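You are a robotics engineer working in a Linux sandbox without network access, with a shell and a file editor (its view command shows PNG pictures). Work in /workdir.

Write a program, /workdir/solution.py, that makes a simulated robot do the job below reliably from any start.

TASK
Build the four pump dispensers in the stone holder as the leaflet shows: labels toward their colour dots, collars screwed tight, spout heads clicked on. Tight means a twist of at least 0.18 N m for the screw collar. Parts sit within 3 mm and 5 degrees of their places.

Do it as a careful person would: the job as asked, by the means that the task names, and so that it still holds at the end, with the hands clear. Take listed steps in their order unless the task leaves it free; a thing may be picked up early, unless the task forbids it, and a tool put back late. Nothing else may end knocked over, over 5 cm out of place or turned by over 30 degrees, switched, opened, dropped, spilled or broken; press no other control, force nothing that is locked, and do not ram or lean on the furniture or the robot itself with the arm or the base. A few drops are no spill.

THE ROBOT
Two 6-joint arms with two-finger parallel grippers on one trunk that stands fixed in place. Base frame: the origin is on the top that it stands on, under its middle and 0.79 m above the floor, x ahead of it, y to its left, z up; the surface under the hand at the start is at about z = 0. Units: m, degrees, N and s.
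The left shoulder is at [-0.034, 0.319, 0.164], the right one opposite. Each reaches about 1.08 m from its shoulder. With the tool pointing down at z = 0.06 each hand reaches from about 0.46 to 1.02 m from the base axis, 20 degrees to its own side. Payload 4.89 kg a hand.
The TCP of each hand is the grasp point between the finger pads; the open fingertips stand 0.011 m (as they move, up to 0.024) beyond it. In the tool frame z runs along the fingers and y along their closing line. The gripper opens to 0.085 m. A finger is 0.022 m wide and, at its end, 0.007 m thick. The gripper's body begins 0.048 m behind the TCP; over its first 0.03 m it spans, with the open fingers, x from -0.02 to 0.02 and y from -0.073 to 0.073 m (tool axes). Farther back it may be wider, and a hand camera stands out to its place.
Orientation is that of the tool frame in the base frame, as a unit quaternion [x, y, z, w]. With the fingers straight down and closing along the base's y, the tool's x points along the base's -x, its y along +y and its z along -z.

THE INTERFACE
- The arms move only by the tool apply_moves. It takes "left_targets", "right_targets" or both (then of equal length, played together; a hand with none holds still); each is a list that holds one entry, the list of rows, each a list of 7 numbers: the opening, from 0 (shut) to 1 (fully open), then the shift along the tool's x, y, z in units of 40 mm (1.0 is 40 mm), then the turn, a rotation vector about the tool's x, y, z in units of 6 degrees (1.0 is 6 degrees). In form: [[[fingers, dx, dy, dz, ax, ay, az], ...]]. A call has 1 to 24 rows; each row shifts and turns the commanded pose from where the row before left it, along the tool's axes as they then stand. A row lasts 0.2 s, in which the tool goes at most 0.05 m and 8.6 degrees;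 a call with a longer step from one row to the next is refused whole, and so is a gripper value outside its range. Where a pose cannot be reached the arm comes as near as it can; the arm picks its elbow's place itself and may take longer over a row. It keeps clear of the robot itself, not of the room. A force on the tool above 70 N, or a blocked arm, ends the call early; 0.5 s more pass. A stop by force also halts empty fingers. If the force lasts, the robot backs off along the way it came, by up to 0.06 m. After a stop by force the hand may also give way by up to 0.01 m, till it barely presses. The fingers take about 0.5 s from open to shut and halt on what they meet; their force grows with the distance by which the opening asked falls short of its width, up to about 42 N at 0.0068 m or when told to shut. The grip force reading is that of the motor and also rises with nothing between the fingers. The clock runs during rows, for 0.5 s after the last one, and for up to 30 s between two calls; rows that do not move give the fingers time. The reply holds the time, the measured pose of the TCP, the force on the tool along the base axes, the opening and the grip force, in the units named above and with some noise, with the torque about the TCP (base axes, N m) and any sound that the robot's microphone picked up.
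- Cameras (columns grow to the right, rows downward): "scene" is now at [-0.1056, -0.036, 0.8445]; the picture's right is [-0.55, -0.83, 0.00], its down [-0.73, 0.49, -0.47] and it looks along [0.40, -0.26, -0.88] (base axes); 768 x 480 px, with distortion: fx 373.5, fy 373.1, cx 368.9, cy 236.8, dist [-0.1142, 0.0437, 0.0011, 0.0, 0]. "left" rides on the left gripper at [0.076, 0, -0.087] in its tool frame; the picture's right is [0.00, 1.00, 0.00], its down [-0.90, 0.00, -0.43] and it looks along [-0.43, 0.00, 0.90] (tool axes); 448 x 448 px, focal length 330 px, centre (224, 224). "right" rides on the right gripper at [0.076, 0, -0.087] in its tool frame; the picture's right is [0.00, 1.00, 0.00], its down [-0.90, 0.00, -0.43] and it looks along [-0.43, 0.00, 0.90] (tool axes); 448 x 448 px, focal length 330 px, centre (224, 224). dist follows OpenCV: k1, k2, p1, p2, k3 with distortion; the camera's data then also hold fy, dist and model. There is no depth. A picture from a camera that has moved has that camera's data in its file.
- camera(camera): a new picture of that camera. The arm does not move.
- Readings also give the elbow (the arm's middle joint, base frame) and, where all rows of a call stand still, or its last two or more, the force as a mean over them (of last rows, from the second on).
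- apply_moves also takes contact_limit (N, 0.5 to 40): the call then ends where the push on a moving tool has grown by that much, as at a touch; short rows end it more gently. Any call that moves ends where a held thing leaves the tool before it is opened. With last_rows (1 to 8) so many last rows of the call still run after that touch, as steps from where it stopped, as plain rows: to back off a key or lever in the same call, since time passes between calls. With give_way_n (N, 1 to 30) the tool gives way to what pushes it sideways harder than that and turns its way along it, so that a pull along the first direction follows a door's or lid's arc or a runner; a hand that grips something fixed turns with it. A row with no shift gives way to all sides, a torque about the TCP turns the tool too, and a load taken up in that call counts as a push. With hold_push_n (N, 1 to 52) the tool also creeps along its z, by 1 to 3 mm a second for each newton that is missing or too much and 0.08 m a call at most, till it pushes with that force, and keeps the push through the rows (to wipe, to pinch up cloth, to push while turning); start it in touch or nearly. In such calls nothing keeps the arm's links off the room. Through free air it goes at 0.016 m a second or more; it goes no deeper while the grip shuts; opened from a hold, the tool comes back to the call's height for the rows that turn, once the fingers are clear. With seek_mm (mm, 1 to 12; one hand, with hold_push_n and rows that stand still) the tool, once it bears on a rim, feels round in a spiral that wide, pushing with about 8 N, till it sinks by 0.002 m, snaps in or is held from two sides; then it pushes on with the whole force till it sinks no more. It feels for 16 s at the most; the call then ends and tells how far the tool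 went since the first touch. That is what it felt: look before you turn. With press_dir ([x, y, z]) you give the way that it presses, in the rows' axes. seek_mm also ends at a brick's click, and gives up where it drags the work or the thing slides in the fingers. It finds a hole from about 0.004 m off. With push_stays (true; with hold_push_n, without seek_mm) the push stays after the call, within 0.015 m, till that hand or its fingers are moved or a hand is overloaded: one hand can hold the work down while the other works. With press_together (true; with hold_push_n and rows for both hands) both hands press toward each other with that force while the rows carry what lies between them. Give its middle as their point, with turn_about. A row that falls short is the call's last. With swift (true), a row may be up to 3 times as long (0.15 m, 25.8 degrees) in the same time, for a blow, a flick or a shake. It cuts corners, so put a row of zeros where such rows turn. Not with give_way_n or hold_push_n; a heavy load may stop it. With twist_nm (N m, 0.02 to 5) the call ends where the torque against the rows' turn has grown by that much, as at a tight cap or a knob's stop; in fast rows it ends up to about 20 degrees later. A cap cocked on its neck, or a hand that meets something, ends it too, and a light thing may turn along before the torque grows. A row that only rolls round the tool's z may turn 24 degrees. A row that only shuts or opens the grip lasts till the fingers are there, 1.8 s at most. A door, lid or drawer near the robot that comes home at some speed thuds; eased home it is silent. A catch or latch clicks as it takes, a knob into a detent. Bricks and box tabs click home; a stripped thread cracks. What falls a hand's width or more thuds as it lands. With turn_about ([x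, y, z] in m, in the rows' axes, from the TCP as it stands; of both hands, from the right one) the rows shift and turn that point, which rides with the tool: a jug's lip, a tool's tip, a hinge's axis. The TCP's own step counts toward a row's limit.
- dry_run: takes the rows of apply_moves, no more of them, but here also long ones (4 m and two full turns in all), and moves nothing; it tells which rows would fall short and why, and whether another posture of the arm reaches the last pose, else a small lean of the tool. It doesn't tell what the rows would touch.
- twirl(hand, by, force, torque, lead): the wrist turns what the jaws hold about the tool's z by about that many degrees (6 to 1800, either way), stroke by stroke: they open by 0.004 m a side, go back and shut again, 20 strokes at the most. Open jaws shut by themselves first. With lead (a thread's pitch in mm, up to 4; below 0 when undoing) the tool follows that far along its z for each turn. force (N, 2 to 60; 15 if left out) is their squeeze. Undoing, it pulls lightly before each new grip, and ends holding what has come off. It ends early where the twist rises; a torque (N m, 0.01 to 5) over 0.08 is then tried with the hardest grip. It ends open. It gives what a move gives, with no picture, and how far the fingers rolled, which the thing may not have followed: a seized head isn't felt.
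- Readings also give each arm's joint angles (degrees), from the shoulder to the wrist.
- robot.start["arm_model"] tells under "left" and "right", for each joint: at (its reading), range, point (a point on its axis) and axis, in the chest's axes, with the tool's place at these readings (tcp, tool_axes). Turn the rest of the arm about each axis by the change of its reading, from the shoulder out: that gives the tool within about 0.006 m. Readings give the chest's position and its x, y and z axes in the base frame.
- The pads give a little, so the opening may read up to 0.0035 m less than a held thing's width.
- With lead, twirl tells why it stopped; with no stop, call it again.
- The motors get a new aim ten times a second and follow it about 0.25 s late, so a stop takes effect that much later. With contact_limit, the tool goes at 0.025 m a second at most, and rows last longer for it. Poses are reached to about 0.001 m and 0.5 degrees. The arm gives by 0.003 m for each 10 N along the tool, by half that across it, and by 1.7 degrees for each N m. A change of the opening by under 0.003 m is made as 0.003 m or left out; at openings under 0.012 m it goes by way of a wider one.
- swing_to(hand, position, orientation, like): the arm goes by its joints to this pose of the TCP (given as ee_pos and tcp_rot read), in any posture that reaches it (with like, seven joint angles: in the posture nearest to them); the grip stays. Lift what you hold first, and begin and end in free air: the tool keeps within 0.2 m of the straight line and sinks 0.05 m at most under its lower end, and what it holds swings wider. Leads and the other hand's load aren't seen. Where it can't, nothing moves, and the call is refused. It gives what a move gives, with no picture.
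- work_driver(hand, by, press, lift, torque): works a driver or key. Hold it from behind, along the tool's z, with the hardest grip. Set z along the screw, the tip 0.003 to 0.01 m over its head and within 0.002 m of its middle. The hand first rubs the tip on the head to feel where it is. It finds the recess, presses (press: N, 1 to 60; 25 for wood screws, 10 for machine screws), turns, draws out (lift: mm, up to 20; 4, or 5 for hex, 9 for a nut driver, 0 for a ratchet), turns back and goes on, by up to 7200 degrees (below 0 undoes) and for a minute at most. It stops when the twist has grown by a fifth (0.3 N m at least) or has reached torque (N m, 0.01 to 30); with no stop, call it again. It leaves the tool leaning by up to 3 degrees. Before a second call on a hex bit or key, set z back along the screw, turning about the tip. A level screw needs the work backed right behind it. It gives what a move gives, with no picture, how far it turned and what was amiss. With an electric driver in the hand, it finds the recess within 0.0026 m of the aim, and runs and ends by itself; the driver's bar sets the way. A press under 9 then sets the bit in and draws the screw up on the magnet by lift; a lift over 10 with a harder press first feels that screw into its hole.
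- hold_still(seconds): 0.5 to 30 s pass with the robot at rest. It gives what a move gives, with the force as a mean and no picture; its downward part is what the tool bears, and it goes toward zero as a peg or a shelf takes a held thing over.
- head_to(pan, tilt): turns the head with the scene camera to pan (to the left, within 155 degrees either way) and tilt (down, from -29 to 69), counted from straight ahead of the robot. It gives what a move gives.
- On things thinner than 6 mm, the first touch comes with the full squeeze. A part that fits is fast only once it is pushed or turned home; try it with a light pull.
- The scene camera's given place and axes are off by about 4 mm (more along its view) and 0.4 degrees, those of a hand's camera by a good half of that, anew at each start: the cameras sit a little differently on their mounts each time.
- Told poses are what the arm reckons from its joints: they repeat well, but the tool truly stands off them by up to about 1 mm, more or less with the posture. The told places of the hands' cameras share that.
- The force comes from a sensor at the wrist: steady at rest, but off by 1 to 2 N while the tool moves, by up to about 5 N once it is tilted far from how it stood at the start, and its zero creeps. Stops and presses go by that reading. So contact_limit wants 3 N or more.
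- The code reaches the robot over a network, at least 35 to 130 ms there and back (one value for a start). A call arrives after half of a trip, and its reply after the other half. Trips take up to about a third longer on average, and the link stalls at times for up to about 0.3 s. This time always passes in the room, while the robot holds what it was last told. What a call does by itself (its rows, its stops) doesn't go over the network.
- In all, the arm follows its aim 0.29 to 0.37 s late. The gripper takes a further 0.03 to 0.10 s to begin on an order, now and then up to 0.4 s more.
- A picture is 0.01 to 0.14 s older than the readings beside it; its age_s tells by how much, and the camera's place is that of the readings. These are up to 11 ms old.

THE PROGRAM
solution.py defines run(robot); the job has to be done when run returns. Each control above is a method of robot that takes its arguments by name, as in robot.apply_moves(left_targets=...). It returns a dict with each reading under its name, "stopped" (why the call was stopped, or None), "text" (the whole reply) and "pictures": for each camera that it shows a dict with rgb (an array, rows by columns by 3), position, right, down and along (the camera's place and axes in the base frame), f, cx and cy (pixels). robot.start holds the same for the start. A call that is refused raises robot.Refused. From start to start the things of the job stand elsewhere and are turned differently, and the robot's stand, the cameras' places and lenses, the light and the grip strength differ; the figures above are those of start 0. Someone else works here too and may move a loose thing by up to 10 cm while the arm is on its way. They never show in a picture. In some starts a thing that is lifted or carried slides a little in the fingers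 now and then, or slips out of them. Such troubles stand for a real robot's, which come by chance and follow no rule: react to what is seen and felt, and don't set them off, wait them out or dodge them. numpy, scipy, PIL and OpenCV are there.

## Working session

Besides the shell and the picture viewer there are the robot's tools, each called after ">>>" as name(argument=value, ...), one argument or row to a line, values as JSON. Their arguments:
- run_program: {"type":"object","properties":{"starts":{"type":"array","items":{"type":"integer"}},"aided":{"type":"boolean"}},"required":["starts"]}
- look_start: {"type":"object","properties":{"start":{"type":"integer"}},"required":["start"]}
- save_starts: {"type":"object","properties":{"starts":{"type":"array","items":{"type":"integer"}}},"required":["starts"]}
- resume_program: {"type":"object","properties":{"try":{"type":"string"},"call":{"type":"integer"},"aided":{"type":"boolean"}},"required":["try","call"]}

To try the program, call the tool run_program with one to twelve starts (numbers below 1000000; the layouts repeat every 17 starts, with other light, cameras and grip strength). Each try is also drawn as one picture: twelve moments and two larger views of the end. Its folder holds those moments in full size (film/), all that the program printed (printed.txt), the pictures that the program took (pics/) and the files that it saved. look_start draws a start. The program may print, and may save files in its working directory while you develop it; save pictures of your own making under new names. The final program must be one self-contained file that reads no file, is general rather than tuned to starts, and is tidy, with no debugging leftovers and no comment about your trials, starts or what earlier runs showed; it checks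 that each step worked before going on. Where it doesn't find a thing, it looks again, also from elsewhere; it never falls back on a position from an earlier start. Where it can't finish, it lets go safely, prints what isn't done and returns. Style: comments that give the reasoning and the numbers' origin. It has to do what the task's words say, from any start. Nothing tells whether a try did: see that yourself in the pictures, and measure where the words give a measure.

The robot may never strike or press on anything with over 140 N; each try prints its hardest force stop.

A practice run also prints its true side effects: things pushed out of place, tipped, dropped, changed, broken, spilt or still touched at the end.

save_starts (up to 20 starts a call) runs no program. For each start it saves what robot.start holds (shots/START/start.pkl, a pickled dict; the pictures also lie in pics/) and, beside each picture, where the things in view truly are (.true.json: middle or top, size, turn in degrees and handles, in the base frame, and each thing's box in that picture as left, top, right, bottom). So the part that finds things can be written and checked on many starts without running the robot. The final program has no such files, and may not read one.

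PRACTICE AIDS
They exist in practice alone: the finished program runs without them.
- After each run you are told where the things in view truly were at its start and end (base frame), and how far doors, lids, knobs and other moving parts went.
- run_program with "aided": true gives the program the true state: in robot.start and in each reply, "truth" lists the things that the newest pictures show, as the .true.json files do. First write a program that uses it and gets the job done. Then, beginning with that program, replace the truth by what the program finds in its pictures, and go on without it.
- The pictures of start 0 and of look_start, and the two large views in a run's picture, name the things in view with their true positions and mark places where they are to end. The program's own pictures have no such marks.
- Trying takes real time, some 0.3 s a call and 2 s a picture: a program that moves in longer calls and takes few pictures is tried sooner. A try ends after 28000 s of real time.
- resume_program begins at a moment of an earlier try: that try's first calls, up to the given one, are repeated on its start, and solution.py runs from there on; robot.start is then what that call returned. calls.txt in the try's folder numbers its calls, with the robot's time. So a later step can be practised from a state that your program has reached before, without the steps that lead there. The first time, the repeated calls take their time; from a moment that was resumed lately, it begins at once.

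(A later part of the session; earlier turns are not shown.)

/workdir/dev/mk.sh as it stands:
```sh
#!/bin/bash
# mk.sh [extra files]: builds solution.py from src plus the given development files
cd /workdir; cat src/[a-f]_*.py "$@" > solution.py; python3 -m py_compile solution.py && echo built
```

```bash
cd /workdir; cat src/e_job.py
```

```text
# ---------------------------------------------------------------------------------------------
# What stands where, and which hand can take it where.
# ---------------------------------------------------------------------------------------------
HOVER_LOOSE, HOVER_FITTED = 0.128, 0.160   # heights for a carried part: over the rack, over the heads
LEANS = np.array([0.0, 15, 25, 35, 45])
# A quarter turn of a part on the bench takes the tool from one of these leans to the other.
# They leave the camera and the wrist equally far, about 0.025 m, over the bench.
TURNING_LEANS = (50.0, -40.0)


def pad_reach(axes, direction):
    """How far the pads, 22 mm wide, stand out in a direction from where they pinch."""
    return 0.006 * (axes[..., 2] @ direction) + 0.011 * abs(axes[..., 0] @ direction)


def grips(thing):
    """The headings and leans at which a part may be taken, and what each costs."""
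    if thing.lying:   # across its axis; a pump has to be turned upright in the air
        sides, leans = grid([0.0, 180], [-25.0, -15, 0, 15, 25, 35] if thing.kind == "pump" else [0.0, 15])
    elif thing.kind in ROUND:
        sides, leans = grid(np.arange(0.0, 360, 10), LEANS)
    elif thing.kind == "bottle":   # by two opposite sides
        sides, leans = grid(np.arange(0.0, 360, 90), LEANS[:3])
    else:   # across its spout, or nearly so
        sides, leans = grid(np.add.outer([90.0, 270], [-12, 0, 12] if thing.upright else [0]).ravel(), LEANS[:3])
    headings = thing.direction + sides
    costs = 0.6 * abs(wrap(sides, 90)) * (thing.kind == "head")
    for barred in thing.barred:
        costs = costs + 60 * (abs(wrap(headings - barred, 180)) < 35)
    return headings, leans, costs


def grip_pose(thing, heading, lean):
    """The tool's pose on a part that rests."""
    axes, low = pointing(heading, lean), GRIP[thing.kind][2]
    if thing.lying:   # the spout of a head lies level: the pads stay short of it
        low = -0.010 if thing.kind == "head" else 0.035 if thing.kind == "bottle" else low
        pinch = thing.p + np.multiply.outer(low + pad_reach(axes, -thing.axes[:, 2]), thing.axes[:, 2])
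        pinch[..., 2] = np.maximum(pinch[..., 2], thing.floor + 0.003 + pad_reach(axes, -UP))
    else:
        pinch = thing.middle + np.multiply.outer(thing.floor - thing.middle[2] + low + pad_reach(axes, -UP), UP)
    return pinch - pinch_depth(thing.kind) * axes[..., 2], axes


def holding(load, goal):
    """The tool's pose that puts its load where the goal is."""
    axes = goal.axes @ load.axes.T
    return goal.p - axes @ load.p, axes


def heading_of(axes):
    return bearing(np.cross(UP, axes[..., 1]))


def hover_rise(thing):
    """How far a part has to be lifted from its place before it can travel."""
    return max((HOVER_LOOSE if thing.pocket is None else HOVER_FITTED) - thing.floor, 0.03)


def hover(hand, thing, p, axes):
    return inverse(hand, p + hover_rise(thing) * UP, axes)


def tool_balls(width, load=None):
    balls = [(*load.at(x, y, z), r) for x, y, z, r in BALLS[load.kind]] if load else []
    return np.vstack([hand_balls(width)] + balls)


def needs_turning(thing):
    """A pump goes into its bottle straight from where it lies; other parts are stood up first."""
    return not thing.upright and thing.kind != "pump"


class Plan:
    """Which hand takes which part with which grip, and where it puts it."""

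    def __init__(self, cost, hand, thing, heading, lean, goal):
        self.cost, self.hand, self.thing, self.heading, self.lean, self.goal = cost, hand, thing, heading, lean, goal
        self.load = thing.seen_from(*grip_pose(thing, heading, lean))


class Bench:
    def __init__(self, robot):
        self.robot = robot
        self.arms = {hand: Arm(robot, hand) for hand in OTHER}
        self.room = Room(robot.start["pictures"]["scene"]["position"])
        self.hand = "left"                    # the one that is out; the other one is parked
        self.holder, self.rack, self.dots = None, None, None
        self.strip = None                     # from y to y: between rack and bottles nothing foreign lies
        self.loose = []                       # parts that are still to be fitted
        self.built = [{} for _ in POCKET_X]   # the parts in each pocket, by kind

    def things(self, but=None):
        fitted = [part for parts in self.built for part in parts.values()]
        return [t for t in self.loose + fitted + [self.holder, self.rack] if t not in (None, but)]

    def blocks(self, but=None):
        """All that is known to be in the way, but for a part and what it goes onto."""
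        spared = lambda t: t is but or (but is not None and but.pocket is not None and t.pocket == but.pocket)
        return [b for thing in self.things() if not spared(thing) for b in thing.blocks()]

    def home(self, kind, pocket):
        """A part as it is to end."""
        part = Thing(kind, self.holder.at(POCKET_X[pocket], 0, POCKET_FLOOR + HOME[kind]), self.holder.yaw)
        part.pocket, part.faced = pocket, True
        return part

    def goals(self, kind, pocket):
        """The ways in which a part may go home: a round one turned at will."""
        home = self.home(kind, pocket)
        return [home.turned(turn("z", yaw)) for yaw in range(0, 360 if kind in ROUND else 1, 10)]

    def column_costs(self, hand, thing, p, axes, opening, level=CLUTTER):
        """What it costs to go straight down to each of these poses on a part; infinite where it
        can't be done."""
        rise = hover_rise(thing) * np.array([0, 0.1, 0.25, 0.5, 0.75, 1])
        q = inverse(hand, p[:, None] + rise[:, None] * UP, axes[:, None])
        balls, other, blocks = hand_balls(opening), PARKED[OTHER[hand]], self.blocks(thing)
        if level < CLUTTER:
            blocks += [block((0, y + side), 2, 1, CLUTTER) for y, side in zip(self.strip, (-1, 1))]
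        leeway = self.room.leeway(hand, q[:, 0], balls, blocks, other, level)
        ok = leeway > 0
        leeway[ok] = np.minimum(self.room.leeway(hand, q[ok], balls, blocks, other, level).min(-1),
                                self.room.leeway(hand, q[ok, -1], balls, blocks, other) + 0.004)
        # Room for the fingers counts most, then an upright tool, then joints far from their ends.
        lean = np.degrees(np.arccos(np.clip(-axes[:, 2, 2], -1, 1)))
        strain = np.maximum(abs(q[..., 5]).max(-1) - 140, 0) + np.maximum(30 - q[..., 2].min(-1), 0)
        cost = 2500 * np.maximum(0.008 - leeway, 0) + 0.4 * lean + 0.2 * strain + 0.02 * abs(q[:, 0, 5])
        return np.where(leeway > 0, cost, np.inf)

    def plans(self, hand, thing, goals):
        """For each grip that this hand can get on the part, the best of the goals: these are the
        part in one place, turned in several ways."""
        width, opening, _ = GRIP[thing.kind]
        headings, leans, costs = grips(thing)
        costs = costs + self.column_costs(hand, thing, *grip_pose(thing, headings, leans), opening)
        usable = [i for i in np.argsort(costs) if np.isfinite(costs[i])]
        if thing.kind in ROUND and not thing.lying:   # one heading is as good as another for what follows
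            usable = {leans[i]: i for i in usable[::-1]}.values()
        plans = []
        for i in usable:
            plan = Plan(costs[i], hand, thing, headings[i], leans[i], None)
            p, axes = (np.array(values) for values in zip(*(holding(plan.load, goal) for goal in goals)))
            there = self.column_costs(hand, goals[0], p, axes, width + 0.010)
            for lean in TURNING_LEANS * needs_turning(thing):
                low = pointing(heading_of(axes), lean)
                pinch = goals[0].middle + (goals[0].floor + 0.015 - goals[0].middle[2]) * UP
                there = there + self.column_costs(hand, goals[0], pinch - 0.018 * low[..., 2], low, opening, RIM)
            plan.cost, plan.goal = plan.cost + there.min(), goals[there.argmin()]
            plans += [plan] * int(np.isfinite(plan.cost))
        return plans

    def passable(self, plan):
        """Whether the arm gets to the part, on to its goal, and back to its parking place."""
        hand, thing, empty = plan.hand, plan.thing, hand_balls(Arm.FULL)
        stops = [self.arms[hand].q, hover(hand, thing, *holding(plan.load, thing)),
                 hover(hand, plan.goal, *holding(plan.load, plan.goal)), PARKED[hand]]
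        legs = [(empty, self.blocks()), (tool_balls(GRIP[thing.kind][0], plan.load), self.blocks(thing)),
                (empty, self.blocks(thing) + plan.goal.blocks())]
        return all(self.room.path(hand, a, b, balls, blocks, PARKED[OTHER[hand]]) is not None
                   for a, b, (balls, blocks) in zip(stops, stops[1:], legs))

    def best(self, plans):
        """The cheapest plan that is passable, or None. Changing hands costs extra."""
        plans = sorted(plans, key=lambda plan: plan.cost + 8 * (plan.hand != self.hand))
        for hand in dict.fromkeys(plan.hand for plan in plans):
            for plan in [plan for plan in plans if plan.hand == hand][:8]:
                if self.passable(plan):
                    return plan
        return None

    def choose(self, options):
        """The best plan for any of these pairs of a part and its goals, or None."""
        return self.best(plan for thing, goals in options for hand in self.arms for plan in self.plans(hand, thing, goals))


# ---------------------------------------------------------------------------------------------
# Getting about and looking.
# ---------------------------------------------------------------------------------------------
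# Where the things of the job can be: from the robot's foot to the leaflet, within the hands' reach.
BENCH_LOW, BENCH_HIGH = np.array([0.07, -0.75]), np.array([0.475, 0.33])


class Scout(Bench):
    def __init__(self, robot):
        super().__init__(robot)
        self.cameras = {hand: Camera(arm) for hand, arm in self.arms.items()}

    def travel(self, arm, goal, opening=None):
        """Takes the arm to a posture, over and around everything."""
        for _ in range(3):
            balls = tool_balls(max(arm.width, opening or 0), arm.load)
            path = self.room.path(arm.hand, arm.q, goal, balls, self.blocks(), self.arms[OTHER[arm.hand]].q)
            if path is None:
                raise Trouble(f"the {arm.hand} arm finds no clear way")
            arm.follow(path, opening)
            if np.linalg.norm(arm.p - forward(arm.hand, goal)[0][7]) < 0.015 and abs(arm.q - goal).max() < 6:
                return
        raise Trouble(f"the {arm.hand} arm did not arrive")

    def park(self, hand):
        if abs(self.arms[hand].q - PARKED[hand]).max() > 6:
            self.travel(self.arms[hand], PARKED[hand])

    def use(self, hand):
        """Parks the other arm and returns this one."""
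        self.park(OTHER[hand])
        self.hand = hand
        return self.arms[hand]

    def unfold(self, arm):
        """An arm may start bent over backwards, elbow down. Rows can't bring it out of that."""
        if abs(inverse(arm.hand, arm.p, arm.axes) - arm.q)[:5].max() < 5:
            return
        base, roll = np.clip(arm.q[[0, 5]], -160, 160)
        for shoulder, elbow in ((-24, 80), (-30, 95), (-15, 70), (-24, 54)):
            try:
                return arm.swing(np.array([base, shoulder, elbow, shoulder + elbow, 90, roll]))
            except self.robot.Refused:
                continue
        raise Trouble(f"the {arm.hand} arm can't be brought into its working posture")

    def look_at(self, target, distance, heading=None, pitch=10, hands=("left", "right")):
        """A picture of the target by the first of the hands that has a free sight of it, or None.
        The camera stands off the target toward heading, by pitch degrees, or as nearly so as it can."""
        target = np.array(target, float)
        headings, pitches = grid(np.arange(0.0, 360, 15), pitch + np.array([-10.0, 0, 10, 20]))
        axes = pointing(headings, 14 - pitches)   # 14 degrees off the tool's z is clear of the fingers
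        eyes = target + distance * apply(turn("z", headings) @ turn("y", pitches), UP)
        sight = target + np.linspace(0.05 / distance, 1, 25)[:, None, None] * (eyes - target)
        hidden = distances(sight, self.blocks() + [post(SHOULDER, 0.07, 0.23)]).min(0) < 0.005
        wish = 4 * abs(pitches - pitch) + (0 if heading is None else 3 * abs(wrap(headings - heading)))
        for hand in hands:
            q = inverse(hand, eyes - axes @ CAMERA_PLACE, axes)
            free = self.room.leeway(hand, q, hand_balls(Arm.FULL), self.blocks(), PARKED[OTHER[hand]]) > 0.003
            cost = np.where(free & ~hidden, wish + abs(q - self.arms[hand].q) @ [1, 1, 1, 0.5, 0.5, 0.2], np.inf)
            if np.isfinite(cost).any():
                try:
                    self.travel(self.use(hand), q[cost.argmin()], Arm.FULL)
                except Trouble:
                    continue
                return self.cameras[hand].take()
        return None

    def look_around(self, views):
        return [picture for picture in (self.look_at(*view) for view in views) if picture]

    def sweep(self, again):
        """Pictures of the whole bench; when again, from other places."""
        random = self.room.random
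        if not again:
            return self.look_around([((0.28, y, 0), 0.42, 180, 15) for y in np.linspace(0.17, -0.53, 5)])
        return self.look_around([((random.uniform(0.2, 0.36), y, 0), 0.33, random.uniform(0, 360), 10, hands)
                                 for hands, ys in ((["left"], np.linspace(0.2, -0.45, 5)), (["right"], [-0.5, -0.63])) for y in ys])

    def lacking(self, kind):
        """How many parts of this kind are neither fitted nor found."""
        return sum(kind not in parts for parts in self.built) - sum(t.kind == kind for t in self.loose)

    def collect(self, kind, pictures, fallen, low=BENCH_LOW, high=BENCH_HIGH):
        """Adds the lacking parts that these pictures show."""
        if self.lacking(kind) and pictures:
            poses = rest_poses(kind) + (rest_poses(kind, fallen=True) if fallen else [])
            found = search(poses, pictures, self.things(), np.maximum(low, BENCH_LOW), np.minimum(high, BENCH_HIGH), self.lacking(kind))
            self.loose += found
            for bottle in (t for t in found if kind == "bottle" and t.upright):
                read_bottle(bottle, pictures, self.things(bottle))

    def survey(self):
        """Finds the holder, the rack and the parts; big things first, as they hide the small ones."""
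        for again in (False, True, True):
            pictures = self.sweep(again)
            if self.dots is None:
                self.holder = next(iter(search(rest_poses("holder"), pictures, [], BENCH_LOW, BENCH_HIGH, 1)), None)
            for kind in STEPS:
                self.collect(kind, pictures, False)
                if kind == "pump":
                    self.find_rack()
            if self.dots is None and self.holder:
                self.inspect_holder()
            if self.dots is not None and not any(map(self.lacking, STEPS)):
                break
        if self.dots is None:
            raise Trouble("the holder is not to be found")
        across = [t.p[1] for t in self.things() if t.kind in ("bottle", "pump", "holder")]
        self.strip = min(across), max(across) + 0.02

    def find_rack(self):
        """The rack is a bar, 0.25 m long, in which the pumps hang in a row."""
        pumps = np.array([t.p for t in self.loose if t.kind == "pump"])
        if len(pumps) > 1:
            along = np.linalg.svd(pumps - pumps.mean(0))[2][0]
            self.rack = Thing("rack", pumps.mean(0) * [1, 1, 0], bearing(along))
            self.rack.shape = [(block(AXIS, 0.227 - np.ptp(pumps @ along) / 2, 0.015, 0.048, 0, 0, 0), "")]

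    def inspect_holder(self):
        """Measures the holder from near by, and reads its dots."""
        pictures = self.look_around([(self.holder.at(x, 0, HOLDER_TOP), 0.24) for x in (-0.05, 0.05)])
        seen = pictures and measure(self.holder, pictures, self.things(self.holder))
        if seen:
            self.dots, self.holder = read_dots(seen, pictures, self.things(self.holder)), seen

    def check_holder(self):
        """Looks whether the holder is still where it was; if not, all that it holds went with it."""
        old, others = self.holder, self.loose + [self.rack] * (self.rack is not None)
        for heading in (180, 90):
            pictures = self.look_around([(old.p, 0.36, heading)])
            if not pictures or measure(old, pictures, self.things(old)):
                return
            for new in search(rest_poses("holder"), pictures, others, old.p[:2] - 0.12, old.p[:2] + 0.12, 1):
                self.holder = new.turned(turn("z", 180 * (abs(wrap(new.yaw - old.yaw)) > 90)))
                for parts in self.built:
                    for kind, part in parts.items():
                        parts[kind] = part.seen_from(old.p, old.axes).carried_by(self.holder.p, self.holder.axes)
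                return

    def find(self, kind, place):
        """Looks for a part that is no longer at a place: around there from two sides, then everywhere."""
        place, wanted = np.append(place[:2], 0), self.lacking(kind) - 1
        for heading, reach in ((None, 0.13), (self.room.random.uniform(0, 360), 0.18)):
            if self.lacking(kind) > wanted:
                pictures = self.look_around([(place, 2.4 * reach, heading)])
                self.collect(kind, pictures, True, place[:2] - reach, place[:2] + reach)
        if self.lacking(kind) > wanted:
            self.collect(kind, self.sweep(True), True)

    def face(self, bottle):
        """Looks at a bottle from corner to corner till its label is found."""
        pictures = []
        for corner in (45, 225, 135, 315):
            pictures += self.look_around([(bottle.middle, 0.26, bottle.yaw + corner, 35)])
            seen = pictures and measure(bottle, pictures, self.things(bottle))
            if not seen:
                break
            bottle.p, bottle.axes = seen.p, seen.axes
            read_bottle(bottle, pictures, self.things(bottle))
            if bottle.faced:
                return
        self.loose.remove(bottle)
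        raise Missing(bottle, "a bottle's label is not to be seen")

    def free_spots(self):
        """Places in the strip where a picture shows the bench or a tray's floor plain and bare;
        those farthest from everything first."""
        middle = 0.6 * self.strip[1] + 0.4 * self.strip[0]
        picture = self.look_at((0.28, middle, 0), 0.40, 180)
        if picture is None:
            return []
        x, y = grid(np.arange(0.16, 0.42, 0.015), np.arange(*self.strip, 0.015))
        spots = np.column_stack([x, y, np.full(len(x), TRAY / 2)])
        at = picture.pixels(spots[:, None] + np.column_stack(grid(*[np.linspace(-0.03, 0.03, 21)] * 2, [0])))
        edgy = np.where(picture.free[at], picture.edge_maps(1).max(0)[at] > 0.5, 1).mean(1)
        room = distances(spots, self.blocks())
        chosen = []
        for i in np.argsort(edgy - np.minimum(room, 0.1)):
            if edgy[i] < 0.05 and room[i] > 0.045 and all(np.linalg.norm(spots[i] - s) > 0.035 for s in chosen):
                chosen.append(spots[i])
        return chosen
```

```bash
cd /workdir; cat src/f_steps.py; cat dev/trace.py
```

```text
# ---------------------------------------------------------------------------------------------
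# The work itself.
# ---------------------------------------------------------------------------------------------
# For each part: what it is lined up with, how far over its place it meets that first (m), the push
# (N) at which it has arrived, and how far over its place it may then be. A collar stops on the
# thread 8.5 mm up, or at 14 mm on the pump's flange, from where it drops when let go. A head
# stops 8.5 mm up before it clicks; at 12.5 mm it has missed the stem.
FITTING = {"bottle": ((), 0.022, 8, 0.004), "pump": (("bottle",), 0.070, 5, 0.003),
           "collar": (("bottle", "pump"), 0.044, 4, 0.0155), "head": (("collar", "pump"), 0.0125, 4, 0.0105)}
UNSCREWED = 0.0085
PITCH = 3      # of the thread, mm
TWIST = 0.3    # N m: well over the 0.18 asked, as the wrist reads it to about 0.05
TRIES = 12     # for the four parts of one kind


class Job(Scout):
    def __init__(self, robot):
        super().__init__(robot)
        self.tight = [False] * len(POCKET_X)
        self.origin = None   # where the part in hand was taken from
        self.lost = None     # where a part went missing

    # ----- taking and setting down -----
    def pick(self, plan):
        arm, thing = self.use(plan.hand), plan.thing
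        side = plan.heading - thing.direction
        self.travel(arm, hover(arm.hand, thing, *holding(plan.load, thing)), Arm.FULL)
        pictures = []
        for gap in (0.018, 0.004):   # from the fingertips down to its top
            pictures.append(self.cameras[arm.hand].take())
            seen = measure(thing, pictures, self.things(thing))
            if seen:
                thing.p, thing.axes = seen.p, seen.axes
            elif len(pictures) > 1:   # from higher up, something may have hidden it
                self.loose.remove(thing)
                raise Missing(thing, f"a {thing.kind} is not where it was")
            p, axes = grip_pose(thing, thing.direction + side, plan.lean)
            pinch = p[2] + pinch_depth(thing.kind) * axes[2, 2]
            depth = thing.heights.max() - (pinch - pad_reach(axes, -UP))
            arm.settle(p + (depth + gap) * UP, axes, GRIP[thing.kind][1])
        if arm.feel(p, axes, 5):   # a finger is on a tray's rim: a higher grip will do if the pads get 4.5 mm
            arm.line(arm.p + 0.0015 * UP, axes)
            if thing.heights.max() - (pinch + arm.p[2] - p[2] + 0.006 / axes[2, 2]) < 0.0045:
                thing.barred += (thing.direction + side,)
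                raise Trouble(f"the fingers met something beside a {thing.kind}")
        self.loose.remove(thing)
        self.origin = thing
        self.close_on(arm, thing)
        arm.line(arm.p + hover_rise(thing) * UP, axes, step=0.02)

    def close_on(self, arm, thing):
        width, opening, _ = GRIP[thing.kind]
        if abs(arm.grip(0) - width) > 0.003:
            arm.grip(opening)
            raise Missing(thing, f"the fingers did not close on a {thing.kind}")
        arm.load = thing.seen_from(arm.p, arm.axes)
        arm.load.p[1] = 0   # the fingers centre it
        arm.load.shape, arm.load.barred = SHAPES[thing.kind], ()

    def let_go(self, arm, gap=0.010):
        """Opens the fingers by that much, and gives the part as it stays behind."""
        thing, arm.load = arm.load.carried_by(arm.p, arm.axes), None
        arm.grip(GRIP[thing.kind][0] + gap)
        return thing

    def touch_down(self, arm, goal):
        """Lowers the load till it stands; it may hang lower in the fingers than it was taken."""
        p, axes = holding(arm.load, goal)
        arm.line(p + 0.025 * UP, axes)
        if not arm.feel(p - 0.012 * UP, axes, 4):
            raise Trouble(f"a {goal.kind} finds nothing to stand on")

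    def set_down(self, arm, goal, turning=False):
        self.travel(arm, hover(arm.hand, goal, *holding(arm.load, goal)))
        self.touch_down(arm, goal)
        # A head that is held along its spout can only be laid on its top; the rest needs a new grip.
        while turning and not (goal := arm.load.carried_by(arm.p, arm.axes)).upright and (
                goal.lying or goal.kind != "head" or abs(arm.load.axes[1, 1]) < 0.7):
            self.quarter_turn(arm)
        thing = self.let_go(arm)
        thing.pocket = None
        self.loose.append(thing)
        arm.line(arm.p + hover_rise(thing) * UP)

    def quarter_turn(self, arm):
        """Tips a fallen part over onto its next face. While the hand swings back for it, the part
        lies on the bench between the loosened fingers, so that it can't roll off."""
        thing, heading = self.let_go(arm, 0.004), heading_of(arm.axes)
        ahead = turn("z", heading)[:, 0]
        if not thing.lying:   # upside down: a head goes onto its back, with the spout in the air
            face = thing.axes[:, 1] if thing.kind == "head" else ahead
        else:
            face = thing.axes[:, 2] * (1 if thing.kind == "head" and abs(thing.axes[2, 1]) < 0.7 else -1)
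        way = 1 if face @ ahead > 0 else -1
        first, second = (pointing(heading, lean) for lean in TURNING_LEANS[::way])
        tipped = thing.turned(second @ first.T)
        tipped.p[2] += thing.floor - tipped.floor
        # The pads stay 3 mm inside the face that is down now and the one that will be.
        pinch = thing.middle
        for direction, pose in ((-UP, thing), (way * ahead, tipped)):
            pinch = pinch - direction * max(0.003 + pad_reach(first, direction) - (pose.middle[2] - pose.floor), 0)
        arm.line(pinch - pinch_depth(thing.kind) * first[:, 2], first)
        self.close_on(arm, thing)
        arm.line(arm.p + (0.025 + HEIGHT[thing.kind] / 3) * UP, first)
        self.touch_down(arm, tipped)

    # ----- fitting -----
    def peek(self, arm, p, axes, seat, rank):
        """A picture from near this pose, with the load moved out of the line of sight to the seat;
        with rank, from the next best place."""
        camera, back = self.cameras[arm.hand], np.cross(axes[:, 1], UP)
        points = p + np.outer([0.035, 0.05, 0.02, 0, -0.03, -0.05], back)
        q = inverse(arm.hand, points, axes)
        free = self.room.leeway(arm.hand, q, tool_balls(arm.width, arm.load), self.blocks(), self.arms[OTHER[arm.hand]].q) > 0
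        free[3] = True   # the plan has seen to that one
        views = [camera.view(point, axes) for point in points]
        shown = [len(view.edges(seat, self.things(seat) + view.hand)[0]) + 1 for view in views]
        order = np.argsort(-(shown * np.linspace(1, 0.7, len(points)) * free))
        self.travel(arm, q[order[rank % free.sum()]])
        return camera.take()

    def remeasure(self, thing, picture):
        """Notes where the picture shows the holder or a fitted part; tells whether it does."""
        seen = measure(thing, [picture], self.things(thing))
        if seen:
            thing.p, thing.axes = seen.p, seen.axes
        return seen is not None

    def line_up(self, arm, goal, rank):
        """Measures the load and its seat in one picture, so that the arm's and the camera's errors
        cancel. Gives the goal as it truly lies."""
        seats = [self.built[goal.pocket][kind] for kind in FITTING[goal.kind][0]] or [self.holder]
        p, axes = holding(arm.load, goal)
        picture = self.peek(arm, p + hover_rise(goal) * UP, axes, seats[-1], rank)
        arm.load = in_hand(arm.load, picture) or arm.load
        picture.hand[1] = arm.load.carried_by(picture.hand[0].p, picture.hand[0].axes)
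        seen = [seat for seat in seats if self.remeasure(seat, picture)]
        if not seen:
            raise Trouble(f"the place for a {goal.kind} is not to be seen")
        home = self.home(goal.kind, goal.pocket)
        if goal.kind != "bottle":
            home.p[:2] = seen[-1].p[:2]
        return home.moved(home.p, goal.axes if goal.kind in ROUND else home.axes)

    def place(self, arm, goal, rank):
        _, entry, force, most = FITTING[goal.kind]
        goal = self.line_up(arm, goal, rank)
        p, axes = holding(arm.load, goal)
        arm.line(p + hover_rise(goal) * UP, axes)
        arm.settle(p + (entry + 0.005) * UP, axes)
        if not arm.feel(p - 0.007 * UP, axes, force) or arm.p[2] - p[2] > most:
            raise Trouble(f"a {goal.kind} does not go in")
        if goal.kind == "head":
            self.click_on(arm, p, axes)
        self.let_go(arm)
        arm.line(p + hover_rise(goal) * UP, axes)
        goal.p[2] += UNSCREWED * (goal.kind == "collar")
        self.built[goal.pocket][goal.kind] = goal
        rise = self.rise_of(goal, self.cameras[arm.hand].take())
        if rise is None or rise > 0.006 + UNSCREWED * (goal.kind == "collar"):
            del self.built[goal.pocket][goal.kind]
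            raise Missing(goal, f"a {goal.kind} did not stay in its place")

    def click_on(self, arm, p, axes):
        """Pushes a head down its stem till it snaps. The arm gives by 3 mm for each 10 N."""
        for force in (17, 30):
            arm.feel(np.append(arm.p[:2], p[2] - 0.0005 * force), axes, force)
            if "snap" in arm.reply["text"]:
                return
        raise Trouble("a head does not click on")

    def rise_of(self, part, picture):
        """How far over its final place the picture shows a fitted part, or None if it doesn't.
        From one side, higher and farther off look alike: the part is taken to be on its bottle's axis."""
        bottle = self.built[part.pocket]["bottle"]
        if not self.remeasure(bottle, picture):
            return None
        seen = on_axis(part.turned(shift=(bottle.p - part.p) * [1, 1, 0]), picture, self.things(part))
        return seen and seen.p[2] - self.home(part.kind, part.pocket).p[2]

    def screwing_plan(self, collar):
        """The hand and heading that leave the wrist free to roll by 90 degrees either way."""
        headings, plans = np.arange(0.0, 360, 10), []
        p, axes = grip_pose(collar, headings, 0 * headings)
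        for hand, arm in self.arms.items():
            costs, q = self.column_costs(hand, collar, p, axes, GRIP["collar"][1]), hover(hand, collar, p, axes)
            for i in np.flatnonzero(np.isfinite(costs)):
                free = next((n for n in range(9) if not np.isfinite(costs[i - n - 1] + costs[(i + n + 1) % len(costs)])), 9)
                stroke = min(10 * free, JOINT_MAX[5] - abs(q[i, 5]))
                cost = 2 * (90 - stroke) + 0.05 * abs(q[i] - arm.q).sum() + 20 * (hand != self.hand)
                plans.append(Plan(cost, hand, collar, headings[i], 0.0, collar))
        return self.best(plans)

    def tighten(self, pocket):
        collar = self.built[pocket]["collar"]
        plan = self.screwing_plan(collar)
        if plan is None:
            raise Trouble("no hand gets at a collar to screw it")
        arm, home = self.use(plan.hand), self.home("collar", pocket)
        self.travel(arm, hover(arm.hand, collar, *holding(plan.load, collar)), GRIP["collar"][1])
        rise = self.rise_of(collar, self.cameras[arm.hand].take())
        if rise is None:
            self.check_holder()
            raise Trouble("a collar is not to be seen on its bottle")
        collar.p = np.append(self.built[pocket]["bottle"].p[:2], home.p[2] + np.clip(rise, 0, UNSCREWED))
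        p, axes = grip_pose(collar, plan.heading, 0.0)
        arm.settle(p + 0.020 * UP, axes)
        if arm.feel(p, axes, 5):
            raise Trouble("the fingers met something beside a collar")
        # The whole thread takes three turns; a turn to spare lets the twist end it.
        arm.twirl(by=360 * (1000 * (collar.p[2] - home.p[2]) / PITCH + 1), force=15, torque=TWIST, lead=PITCH)
        resists = "rose to the torque" in arm.reply["text"]
        arm.line(np.append(arm.p[:2], p[2] + hover_rise(collar)))
        rise = self.rise_of(collar, self.cameras[arm.hand].take())
        if not resists or rise is None or rise > 0.003:
            raise Trouble("a collar is not screwed home yet")
        collar.p[2], self.tight[pocket] = home.p[2], True

    # ----- the order of things -----
    def open_pockets(self, kind):
        """The pockets that are ready for this kind of part. Those near the right arm's base come
        last, as what stands there is in the way of its shoulder."""
        ready = [k for k, parts in enumerate(self.built)
                 if len(parts) == STEPS.index(kind) and (kind != "head" or self.tight[k])]
        return sorted(ready, key=lambda k: -np.linalg.norm((self.home(kind, k).p - SHOULDER)[:2]))

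    def direct_plan(self, parts):
        """A plan that takes one of these parts, all of a kind, straight home; or None."""
        parts = [part for part in parts if not needs_turning(part)]
        if not parts:
            return None
        kind, pockets = parts[0].kind, self.open_pockets(parts[0].kind)
        choices = [(parts, k) for k in pockets]
        if kind == "bottle":   # each to the dot of its colour
            unlike = np.linalg.norm(self.dots[pockets, None] - [part.colour for part in parts], axis=-1)
            choices = [([parts[i]], pockets[k]) for k, i in zip(*linear_sum_assignment(unlike))]
        plans = (self.choose([(part, self.goals(kind, k)) for part in parts]) for parts, k in choices)
        return next(filter(None, plans), None)

    def spot_plan(self, thing):
        """A plan that takes a part to a free spot: to be stood up there, or to be taken on from
        there by either hand. An upright pump can't stand anywhere."""
        if thing.kind == "pump" and thing.upright:
            return None
        goals = self.goals(thing.kind, (self.open_pockets(thing.kind) or [1])[0])
        for spot in self.free_spots()[:8]:
            there = thing.turned(shift=spot - np.append(thing.middle[:2], thing.floor))
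            there.barred = ()
            poses = [there.turned(turn("z", yaw)) for yaw in range(0, 360, 15)]
            if not needs_turning(thing):
                self.loose.remove(thing)
                onward = lambda pose: self.choose([(pose, goals)])
                poses = poses * bool(onward(there)) if thing.upright else list(filter(onward, poses[::3]))
                self.loose.append(thing)
            plan = poses and self.choose([(thing, poses)])
            if plan:
                return plan
        return None

    def cut_off(self, goal):
        """The parts for later steps that no hand could fetch once this goal stands: the right
        arm's shoulder housing sweeps 0.2 m around its base, lower than a bottle's top."""
        if np.linalg.norm((goal.p - SHOULDER)[:2]) > 0.23:
            return []
        self.built[goal.pocket][goal.kind] = goal
        parts = [t for t in self.loose if t.kind in STEPS[STEPS.index(goal.kind) + 1:] and not self.choose([(t, [t])])]
        del self.built[goal.pocket][goal.kind]
        return parts

    def next_plan(self, kind):
        parts = [t for t in self.loose if t.kind == kind]
        plan = self.direct_plan(parts)
        if plan:
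            early = (self.spot_plan(part) or self.direct_plan([part]) for part in self.cut_off(plan.goal))
            return next(filter(None, early), plan)
        return next(filter(None, map(self.spot_plan, parts)), None)

    def fit_one(self, kind):
        """Brings one part home, or at least nearer to it."""
        if self.lacking(kind) and not any(t.kind == kind for t in self.loose):
            self.collect(kind, self.sweep(True), True)
        for bottle in [t for t in self.loose if t.upright and not t.faced]:
            self.face(bottle)
        plan = self.next_plan(kind)
        if plan is None:
            raise Trouble(f"no {kind} is to be had")
        self.pick(plan)
        arm = self.arms[plan.hand]
        if plan.goal.pocket is None:
            return self.set_down(arm, plan.goal, needs_turning(plan.thing))
        for rank in range(4):
            try:
                return self.place(arm, plan.goal, rank)
            except Trouble as trouble:
                if arm.load is None or rank == 3:
                    raise
                print(f"Once more: {trouble}.")
                self.withdraw(arm)

    def withdraw(self, arm):
        """Straight up, out of whatever the hand is among."""
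        rises = np.arange(0, 0.2, 0.01)
        leeway = self.room.leeway(arm.hand, inverse(arm.hand, arm.p + np.outer(rises, UP), arm.axes),
                                  tool_balls(arm.width, arm.load), self.blocks(), self.arms[OTHER[arm.hand]].q)
        arm.line(arm.p + rises[np.minimum(leeway, 0).argmax()] * UP, step=0.02)

    def tidy_up(self):
        """After trouble: gets the hand clear and empty, and looks for what has gone missing."""
        arm = self.arms[self.hand]
        self.withdraw(arm)
        if arm.load:
            self.set_down(arm, self.origin)
            self.check_holder()
        lost, self.lost = self.lost, None
        if lost and self.lacking(lost.kind):
            self.find(lost.kind, lost.middle)

    def keep_at(self, step, todo):
        """Runs the step on what is still to do, till nothing is or the tries are used up."""
        tidy = True
        for _ in range(TRIES):
            if not todo():
                break
            try:
                if not tidy:
                    self.tidy_up()
                    tidy = True
                step()
            except (Trouble, self.robot.Refused) as trouble:
                print(f"Trouble: {trouble}.")
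                self.lost, tidy = getattr(trouble, "thing", self.lost), False
        if not tidy:
            self.tidy_up()

    def untight(self):
        return [k for k, parts in enumerate(self.built) if "collar" in parts and not self.tight[k]]

    def build(self):
        self.park("left")
        self.unfold(self.arms["right"])
        self.survey()
        for kind in STEPS:
            self.keep_at(lambda: self.fit_one(kind), lambda: self.open_pockets(kind))
            self.keep_at(lambda: self.tighten(self.untight()[0]), self.untight)

    def finish(self):
        """Lets go of anything still held, parks the hands and says what is not done."""
        for arm in self.arms.values():
            try:
                if arm.load:
                    arm.feel(np.append(arm.p[:2], max(arm.p[2] - 0.12, 0)), arm.axes, 4)
                    self.let_go(arm)
                self.withdraw(arm)
                self.park(arm.hand)
            except (Trouble, self.robot.Refused) as trouble:
                print(f"The {arm.hand} arm stays where it is: {trouble}.")
        undone = [f"no {kind} in place {k + 1}" for k, parts in enumerate(self.built) for kind in STEPS if kind not in parts]
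        undone += [f"the collar in place {k + 1} is not tight" for k in self.untight()]
        print(f"Not done: {'; '.join(undone)}." if undone else "All four dispensers are built.")


def run(robot):
    job = Job(robot)
    try:
        job.build()
    except (Trouble, robot.Refused) as trouble:
        print(f"Giving up: {trouble}.")
    job.finish()


# ===== development trace: not part of the final program =====
import pickle as _pickle, time as _time, inspect as _inspect
np.set_printoptions(precision=1, suppress=True, linewidth=220)
_LOG, _NAMES = [], {'stone holder': 'holder', 'square bottle': 'bottle', 'dip tube pump': 'pump', 'screw collar': 'collar', 'spout head': 'head'}
_S = {'job': None, 'truth': [], 't0': _time.time(), 'c0': _time.process_time()}
class _Robot:
    def __init__(s, robot): s.r = robot; s.start = robot.start; s.Refused = robot.Refused; s.calls = 0; s.time = 0
    def __getattr__(s, name):
        def call(**k):
            s.calls += 1
            d = getattr(s.r, name)(**k)
            s.time = d.get('time', s.time)
            if name == 'camera': _S['truth'] = d.get('truth', [])
            else:
                extra = [l[:110] for l in d['text'].split('\n') if l and not l.startswith(('left_', 'right_', 'chest', 'head pan', 'time')) and 'joints allow' not in l and 'changed by as much' not in l]
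                if extra: print('      #%d t%.0f %s %s' % (s.calls, s.time, name, extra))
            return d
        return call
def _tag(): return '#%d t%.0f' % (_S['job'].robot.calls, _S['job'].robot.time)
def _desc(t): return 'None' if t is None else '%s %s y%.0f%s' % (t.kind, t.p * 1e3, t.direction, '' if t.axes[2, 2] > 0.9995 else ' tilt%.0f' % np.degrees(np.arccos(np.clip(t.axes[2, 2], -1, 1))))
def _err(t):
    if t is None: return ''
    c = t.at(0, -0.010 * (t.kind == 'head'), HEIGHT[t.kind] / 2)
    T = [x for x in _S['truth'] if _NAMES.get(x['name']) == t.kind and np.linalg.norm(np.array(x['centre']) - c) < 0.03]
    if not T: return ' (no truth)' if _S['truth'] else ''
    x = min(T, key=lambda x: np.linalg.norm(np.array(x['centre']) - c))
    return ' ERR %s%s%s' % ((c - x['centre']) * 1e3, '' if t.kind in ROUND else ' %.0f' % wrap(t.yaw - x['yaw']), ' truetilt %d' % x['tilt'] if x['tilt'] else '')
def _state(t): return t and dict(kind=t.kind, p=t.p.copy(), axes=t.axes.copy(), pocket=t.pocket, shape=t.shape)
def _wrap(owner, name, after=None, before=None):
    f = owner[name] if isinstance(owner, dict) else getattr(owner, name)
    def g(*a, **k):
        if before: before(*a, **k)
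        t = _time.process_time(); r = f(*a, **k); _S['dt'] = _time.process_time() - t
        if after: after(r, *a, **k)
        return r
    if isinstance(owner, dict): owner[name] = g
    else: setattr(owner, name, g)
def _took(pic, cam):
    pic.n = len(_LOG); arm = cam.arm
    _LOG.append(dict(cam.data, truth=_S['truth'], hand=arm.hand, tcp=arm.p.copy(), axes=arm.axes.copy(), width=arm.width, q=arm.q.copy(), mount=(cam.place, cam.axes),
                     load=_state(arm.load), things=[_state(t) for t in _S['job'].things()], call=_S['job'].robot.calls, tag=_inspect.stack()[2].function))
_wrap(Camera, 'take', _took)
_G = globals()
_wrap(_G, 'measure', lambda r, t, P, O: print('    measure pic%s %s%s' % ([p.n for p in P], _desc(t) + ' -> NONE' if r is None else '%s moved %s %.0f sc %.2f' % (t.kind, (r.p - t.p) * 1e3, wrap(r.direction - t.direction), P[-1].share_of(r, O)), _err(r or t))))
_wrap(_G, 'on_axis', lambda r, t, P, O: print('    on_axis pic%d %s%s' % (P.n, _desc(t) + ' -> NONE' if r is None else '%s moved %s %.0f sc %.2f' % (t.kind, (r.p - t.p) * 1e3, wrap(r.direction - t.direction), P.share_of(r, O)), _err(r or t))))
_wrap(_G, 'in_hand', lambda r, t, P: print('    in_hand pic%d %s%s' % (P.n, 'NONE' if r is None else 'moved %s turn %s sc %.2f' % (P.hand[0].axes @ (r.p - t.p) * 1e3, Rotation.from_matrix(r.axes @ t.axes.T).as_rotvec(degrees=True), r.score), _err((r or t).carried_by(P.hand[0].p, P.hand[0].axes)))))
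_wrap(_G, 'search', lambda r, poses, P, *a: print('  search %s pic%s %.0fs' % (poses[0].kind, [p.n for p in P], _S['dt']), ''.join('\n      %s sc %.2f' % (_desc(t), t.score) for t in r)))
_wrap(_G, 'read_bottle', lambda r, b, P, O: print('    read', _desc(b), b.faced, None if b.colour is None else (b.colour * 100).astype(int)))
_wrap(_G, 'read_dots', lambda r, h, P, O: print('    dots', _desc(h), _err(h), None if r is None else (r * 100).astype(int).tolist()))
_wrap(Job, 'pick', before=lambda j, p: print('PICK', _tag(), p.hand, _desc(p.thing), 'heading %.0f lean %.0f cost %.0f ->' % (p.heading, p.lean, p.cost), p.goal.pocket, _desc(p.goal), 'cpu %.0f real %.0f' % (_time.process_time() - _S['c0'], _time.time() - _S['t0'])))
_wrap(Job, 'tighten', before=lambda j, k: print('TIGHTEN', _tag(), k))
_wrap(Job, 'screwing_plan', lambda p, j, c: print('    screw', p and (p.hand, p.heading, round(p.cost))))
_wrap(Job, 'rise_of', lambda r, j, part, pic: print('    rise', part.kind, r and round(r * 1e3, 1)))
_wrap(Job, 'free_spots', lambda r, j: print('    spots', [(s[:2] * 1e3).astype(int).tolist() for s in r]))
_wrap(Job, 'tidy_up', before=lambda j: print('  TIDY', _tag(), j.arms[j.hand].p * 1e3))
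_wrap(Job, 'quarter_turn', before=lambda j, a: print('  QUARTER', _tag()))
_wrap(Arm, 'feel', lambda r, a, p, axes, force: print('    feel %s %s off %s f %s w %.1f' % (_tag(), r, (a.p - p) * 1e3, a.force, a.width * 1e3)))
_run = run
def run(robot):
    init = Job.__init__
    def hook(j, r): _S['job'] = j; init(j, r); print('cameras', {h: (round(c.score, 2), (c.place - CAMERA_PLACE) * 1e3) for h, c in j.cameras.items()})
    Job.__init__ = hook
    try: _run(_Robot(robot))
    finally:
        _pickle.dump(_LOG, open('log.pkl', 'wb')); print('END', _tag(), 'cpu %.0f real %.0f' % (_time.process_time() - _S['c0'], _time.time() - _S['t0']))
```

```bash
cd /workdir; dev/mk.sh dev/trace.py; ls runs | tail -5
```

```text
built
017_start0
018_start13
018_start3
019_start14
019_start7
```

>>> run_program(
  starts=[0,3],
  aided=true,
)

```text
start 0: the program ran to its end; ended at 538 s after 242 calls; force stops 1, the hardest at 93 N; side effects: none; picture: runs/020_start0/film.png
truly, at the start (base frame, m): stone holder middle [0.336, -0.214, 0.016], turned -12.0 degrees; square bottle middle [0.43, -0.005, 0.053], turned -88.0 degrees; square bottle middle [0.35, 0.07, 0.053], turned -88.0 degrees; square bottle middle [0.427, 0.073, 0.053], turned -88.0 degrees; square bottle middle [0.316, -0.009, 0.053], turned -108.0 degrees; dip tube pump middle [0.206, -0.493, 0.06], turned -90.0 degrees; dip tube pump middle [0.272, -0.493, 0.06], turned -90.0 degrees; dip tube pump middle [0.338, -0.493, 0.06], turned -90.0 degrees; dip tube pump middle [0.404, -0.493, 0.06], turned -90.0 degrees; screw collar middle [0.242, -0.429, 0.015], turned -5.0 degrees; spout head middle [0.291, 0.115, 0.01], turned -20.0 degrees; screw collar middle [0.142, -0.527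, 0.009], turned -29.0 degrees; spout head middle [0.209, -0.102, 0.01], turned -140.0 degrees; screw collar middle [0.301, -0.449, 0.015], turned -78.0 degrees; spout head middle [0.197, 0.066, 0.016], turned 157.0 degrees; screw collar middle [0.404, -0.435, 0.015], turned -90.0 degrees
truly, at the end (base frame, m): stone holder middle [0.336, -0.214, 0.016], turned -12.0 degrees; square bottle middle [0.236, -0.193, 0.057], turned -12.0 degrees; square bottle middle [0.298, -0.21, 0.061], turned -102.0 degrees; square bottle middle [0.369, -0.222, 0.057], turned -11.0 degrees; square bottle middle [0.436, -0.236, 0.057], turned -12.0 degrees; dip tube pump middle [0.199, -0.483, 0.056], turned -128.0 degrees; dip tube pump middle [0.293, -0.214, 0.088], turned -20.0 degrees; dip tube pump middle [0.436, -0.234, 0.084], turned -22.0 degrees; dip tube pump middle [0.368, -0.222, 0.084], turned -52.0 degrees; screw collar middle [0.242, -0.429, 0.015], turned -5.0 degrees; spout head middle [0.291, 0.115, 0.01], turned -20.0 degrees; screw collar middle [0.142, -0.527, 0.009], turned -29.0 degrees; spout head middle [0.209, -0.102, 0.01], turned -140.0 degrees; screw collar middle [0.301, -0.449, 0.015], turned -78.0 degrees; spout head middle [0.197, 0.066, 0.016], turned 157.0 degrees; screw collar middle [0.404, -0.435, 0.015], turned -90.0 degrees
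uble: a pump finds nothing to stand on.
  TIDY #220 t491 [ 210.4 -496.8  155. ]
      #221 t493 apply_moves ['stops so far: 1, the hardest at 93 N']
      #222 t495 apply_moves ['stops so far: 1, the hardest at 93 N']
      #223 t496 apply_moves ['stops so far: 1, the hardest at 93 N']
      #224 t499 apply_moves ['stops so far: 1, the hardest at 93 N']
    feel #224 t499 False off [-0.1  0.3  0.2] f [-0.8  0.6 -0.8] w 12.7
Trouble: a pump finds nothing to stand on.
  TIDY #224 t499 [ 210.2 -496.5  155.3]
      #225 t501 apply_moves ['stops so far: 1, the hardest at 93 N']
      #226 t502 apply_moves ['stops so far: 1, the hardest at 93 N']
      #227 t504 apply_moves ['stops so far: 1, the hardest at 93 N']
      #228 t506 apply_moves ['stops so far: 1, the hardest at 93 N']
    feel #228 t506 False off [ 0.2  0.6 -0.3] f [-1.1  0.5 -1.1] w 12.7
Trouble: a pump finds nothing to stand on.
  TIDY #228 t506 [ 210.5 -496.2  154.8]
      #229 t508 apply_moves ['stops so far: 1, the hardest at 93 N']
      #230 t510 apply_moves ['stops so far: 1, the hardest at 93 N']
      #231 t511 apply_moves ['stops so far: 1, the hardest at 93 N']
      #232 t514 apply_moves ['stops so far: 1, the hardest at 93 N']
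    feel #232 t514 False off [-0.5 -0.1 -0.2] f [-0.5  0.1 -1.1] w 12.7
Trouble: a pump finds nothing to stand on.
  TIDY #232 t514 [ 209.8 -496.9  154.9]
      #233 t516 apply_moves ['stops so far: 1, the hardest at 93 N']
      #234 t517 apply_moves ['stops so far: 1, the hardest at 93 N']
      #235 t519 apply_moves ['stops so far: 1, the hardest at 93 N']
      #236 t521 apply_moves ['stops so far: 1, the hardest at 93 N']
    feel #236 t521 False off [-0.3 -0.1 -0.2] f [-1.1 -0.1 -1.3] w 12.7
Giving up: a pump finds nothing to stand on.
      #237 t522 apply_moves ['stops so far: 1, the hardest at 93 N']
      #238 t526 apply_moves ['stops so far: 1, the hardest at 93 N']
    feel #238 t526 True off [ 0.3 -0.5 64.9] f [-0.5  0.1 -0.1] w 12.7
      #239 t527 apply_moves ['stops so far: 1, the hardest at 93 N']
      #240 t529 apply_moves ['stops so far: 1, the hardest at 93 N']
      #241 t535 apply_moves ['stops so far: 1, the hardest at 93 N']
      #242 t538 apply_moves ['stops so far: 1, the hardest at 93 N']
Not done: no pump in place 1; no collar in place 1; no head in place 1; no pump in place 2; no collar in place 2; no head in place 2; no collar in place 3; no head in place 3; no collar in place 4; no head in place 4.
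END #242 t538 cpu 309 real 856

start 3: the program ran to its end; ended at 1130 s after 405 calls; force stops 0; side effects: none; picture: runs/020_start3/film.png
truly, at the start (base frame, m): stone holder middle [0.29, -0.13, 0.016], turned -90.0 degrees; square bottle middle [0.411, 0.082, 0.053], turned -89.0 degrees; square bottle middle [0.332, 0.158, 0.053], turned -89.0 degrees; square bottle middle [0.409, 0.16, 0.053], turned -89.0 degrees; square bottle middle [0.334, 0.08, 0.053], turned -89.0 degrees; dip tube pump middle [0.338, -0.393, 0.06], turned -90.0 degrees; dip tube pump middle [0.404, -0.393, 0.06], turned -90.0 degrees; spout head middle [0.254, 0.187, 0.016], turned -142.0 degrees; screw collar middle [0.159, -0.284, 0.009], turned -88.0 degrees; spout head middle [0.228, 0.054, 0.016], turned 116.0 degrees; screw collar middle [0.365, -0.473, 0.009], turned -104.0 degrees; spout head middle [0.174, 0.192, 0.016], turned -149.0 degrees; screw collar middle [0.435, -0.476, 0.009], turned 96.0 degrees; spout head middle [0.202, -0.14, 0.01], turned 119.0 degrees; bottle cap middle [0.559, -0.143, 0.185], turned -88.0 degrees; bottle cap middle [0.561, -0.024, 0.15], turned -87.0 degrees
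truly, at the end (base frame, m): stone holder middle [0.29, -0.13, 0.016], turned -90.0 degrees; square bottle middle [0.291, -0.028, 0.057], turned -90.0 degrees; square bottle middle [0.291, -0.096, 0.057], turned -89.0 degrees; square bottle middle [0.29, -0.164, 0.057], turned -90.0 degrees; square bottle middle [0.29, -0.232, 0.057], turned -90.0 degrees; dip tube pump middle [0.29, -0.164, 0.084], turned 16.0 degrees; dip tube pump middle [0.291, -0.096, 0.084], turned -28.0 degrees; screw collar middle [0.291, -0.096, 0.099], turned 147.0 degrees; spout head middle [0.28, -0.096, 0.133], turned -90.0 degrees; screw collar middle [0.29, -0.164, 0.099], turned -85.0 degrees; spout head middle [0.279, -0.164, 0.133], turned -90.0 degrees; screw collar middle [0.291, -0.028, 0.099], turned -41.0 degrees; spout head middle [0.279, -0.232, 0.133], turned -90.0 degrees; screw collar middle [0.29, -0.232, 0.099], turned 113.0 degrees; spout head middle [0.28, -0.027, 0.133], turned -90.0 degrees; flip lid middle [0.535, 0.102, 0.179], turned to -0.0 degrees (shut 0.0, open 150.0)
truly, parts that move: flip lid turns from 0 (shut) to 150 (open) degrees: -0 at the start, -0 to -0 on the way, -0 at the end
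. ] 0 sc 0.98 ERR [-0.1 -0.  -0. ]
    feel #354 t1035 True off [-0.2  0.2 15.6] f [-0.2  0.3 -1. ] w 20.1
      #355 t1037 apply_moves ['heard: snap']
    feel #355 t1037 True off [1.1 0.2 8.4] f [-0.6  0.1  0.9] w 20.1
    measure pic[80] bottle moved [-1.  -1.5  0. ] -9 sc 0.74 ERR [-0.1  0.2 -0.5] -0
    on_axis pic80 head moved [ 0.1 -0.7 -0.5] 0 sc 0.89 ERR [ 1.  -0.6 -0. ] 0 truetilt 1
    rise head -0.5
PICK #358 t1039 right head [218.   50.3   5.4] y116 heading 386 lean 0 cost 6 -> 2 head [ 289.1 -163.1  122.5] y-90 cpu 234 real 1528
    measure pic[81] head moved [ 1.2 -0.1  0.6] -0 sc 0.88 ERR [0.2 0.5 0. ] 0
    measure pic[81, 82] head moved [ 0.3 -0.2  0. ] 0 sc 0.83 ERR [0.4 0.4 0. ] 0
    feel #367 t1059 False off [ 0.8 -0.  -0.2] f [-0.9  0.4  0.3] w 36.4
    in_hand pic83 moved [-0.2 -0.  -0.2] turn [0.  1.  0.8] sc 0.84 ERR [ 0.3 -0.1 -0.1] 0
    measure pic[83] collar moved [-1.1  1.   0. ] 0 sc 0.89 ERR [ 0.2 -0.6  0.5]
    measure pic[83] pump moved [ 0.6 -0.7  0. ] 0 sc 0.95 ERR [ 0.5 -0.2 -0. ]
    feel #376 t1077 True off [ 0.6  0.3 16.8] f [-0.8  0.5 -1.2] w 20.1
      #377 t1079 apply_moves ['heard: snap']
    feel #377 t1079 True off [ 0.2 -0.2  8.3] f [-0.8  0.7  1.7] w 20.1
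    measure pic[84] bottle moved [-0.5  0.   0. ] -0 sc 0.80 ERR [-0.6 -0.3 -0.5] 0
    on_axis pic84 head moved [-0.   0.4 -0.1] -0 sc 0.84 ERR [0.4 0.2 0.3] -0 truetilt 1
    rise head -0.1
PICK #380 t1081 left head [177.6 182.7   7.1] y-149 heading 121 lean 15 cost 13 -> 3 head [ 289.1 -231.1  122.5] y-90 cpu 241 real 1601
    measure pic[85] head moved [ 0.5  0.4 -1.1] 0 sc 0.89 ERR [-1.  -0.2  0. ] -0
    measure pic[85, 86] head moved [0.2 0.  0. ] 0 sc 0.92 ERR [-0.9 -0.3  0. ] 0
    feel #390 t1104 False off [ 0.2 -0.  -0.2] f [-0.5  1.7  0.9] w 36.0
    in_hand pic87 moved [-0.1  0.  -0. ] turn [ 0.3  0.4 -0.6] sc 0.85 ERR [-0.4  0.4 -1.5] -0 truetilt 1
    measure pic[87] collar moved [-1.9  0.6  0. ] 0 sc 0.76 ERR [-1.9  0.1  0.5]
    measure pic[87] pump moved [-1.3  1.5  0. ] 0 sc 0.92 ERR [-0.9  0.6 -0. ]
    feel #398 t1118 True off [ 0.8 -0.7 15.3] f [-0.7  0.3 -0.6] w 20.1
      #399 t1120 apply_moves ['heard: snap']
    feel #399 t1120 True off [-0.6  0.2  8.2] f [-0.7  0.7  1.9] w 20.1
    measure pic[88] bottle moved [-2.5 -0.8  0. ] -4 sc 0.94 ERR [-1.3 -0.1 -0.5] 0
    on_axis pic88 head moved [ 0.1  0.4 -1.7] 0 sc 0.77 ERR [-0.1  0.3 -2.2] 0 truetilt 1
    rise head -1.7
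All four dispensers are built.
END #405 t1130 cpu 247 real 1668
```

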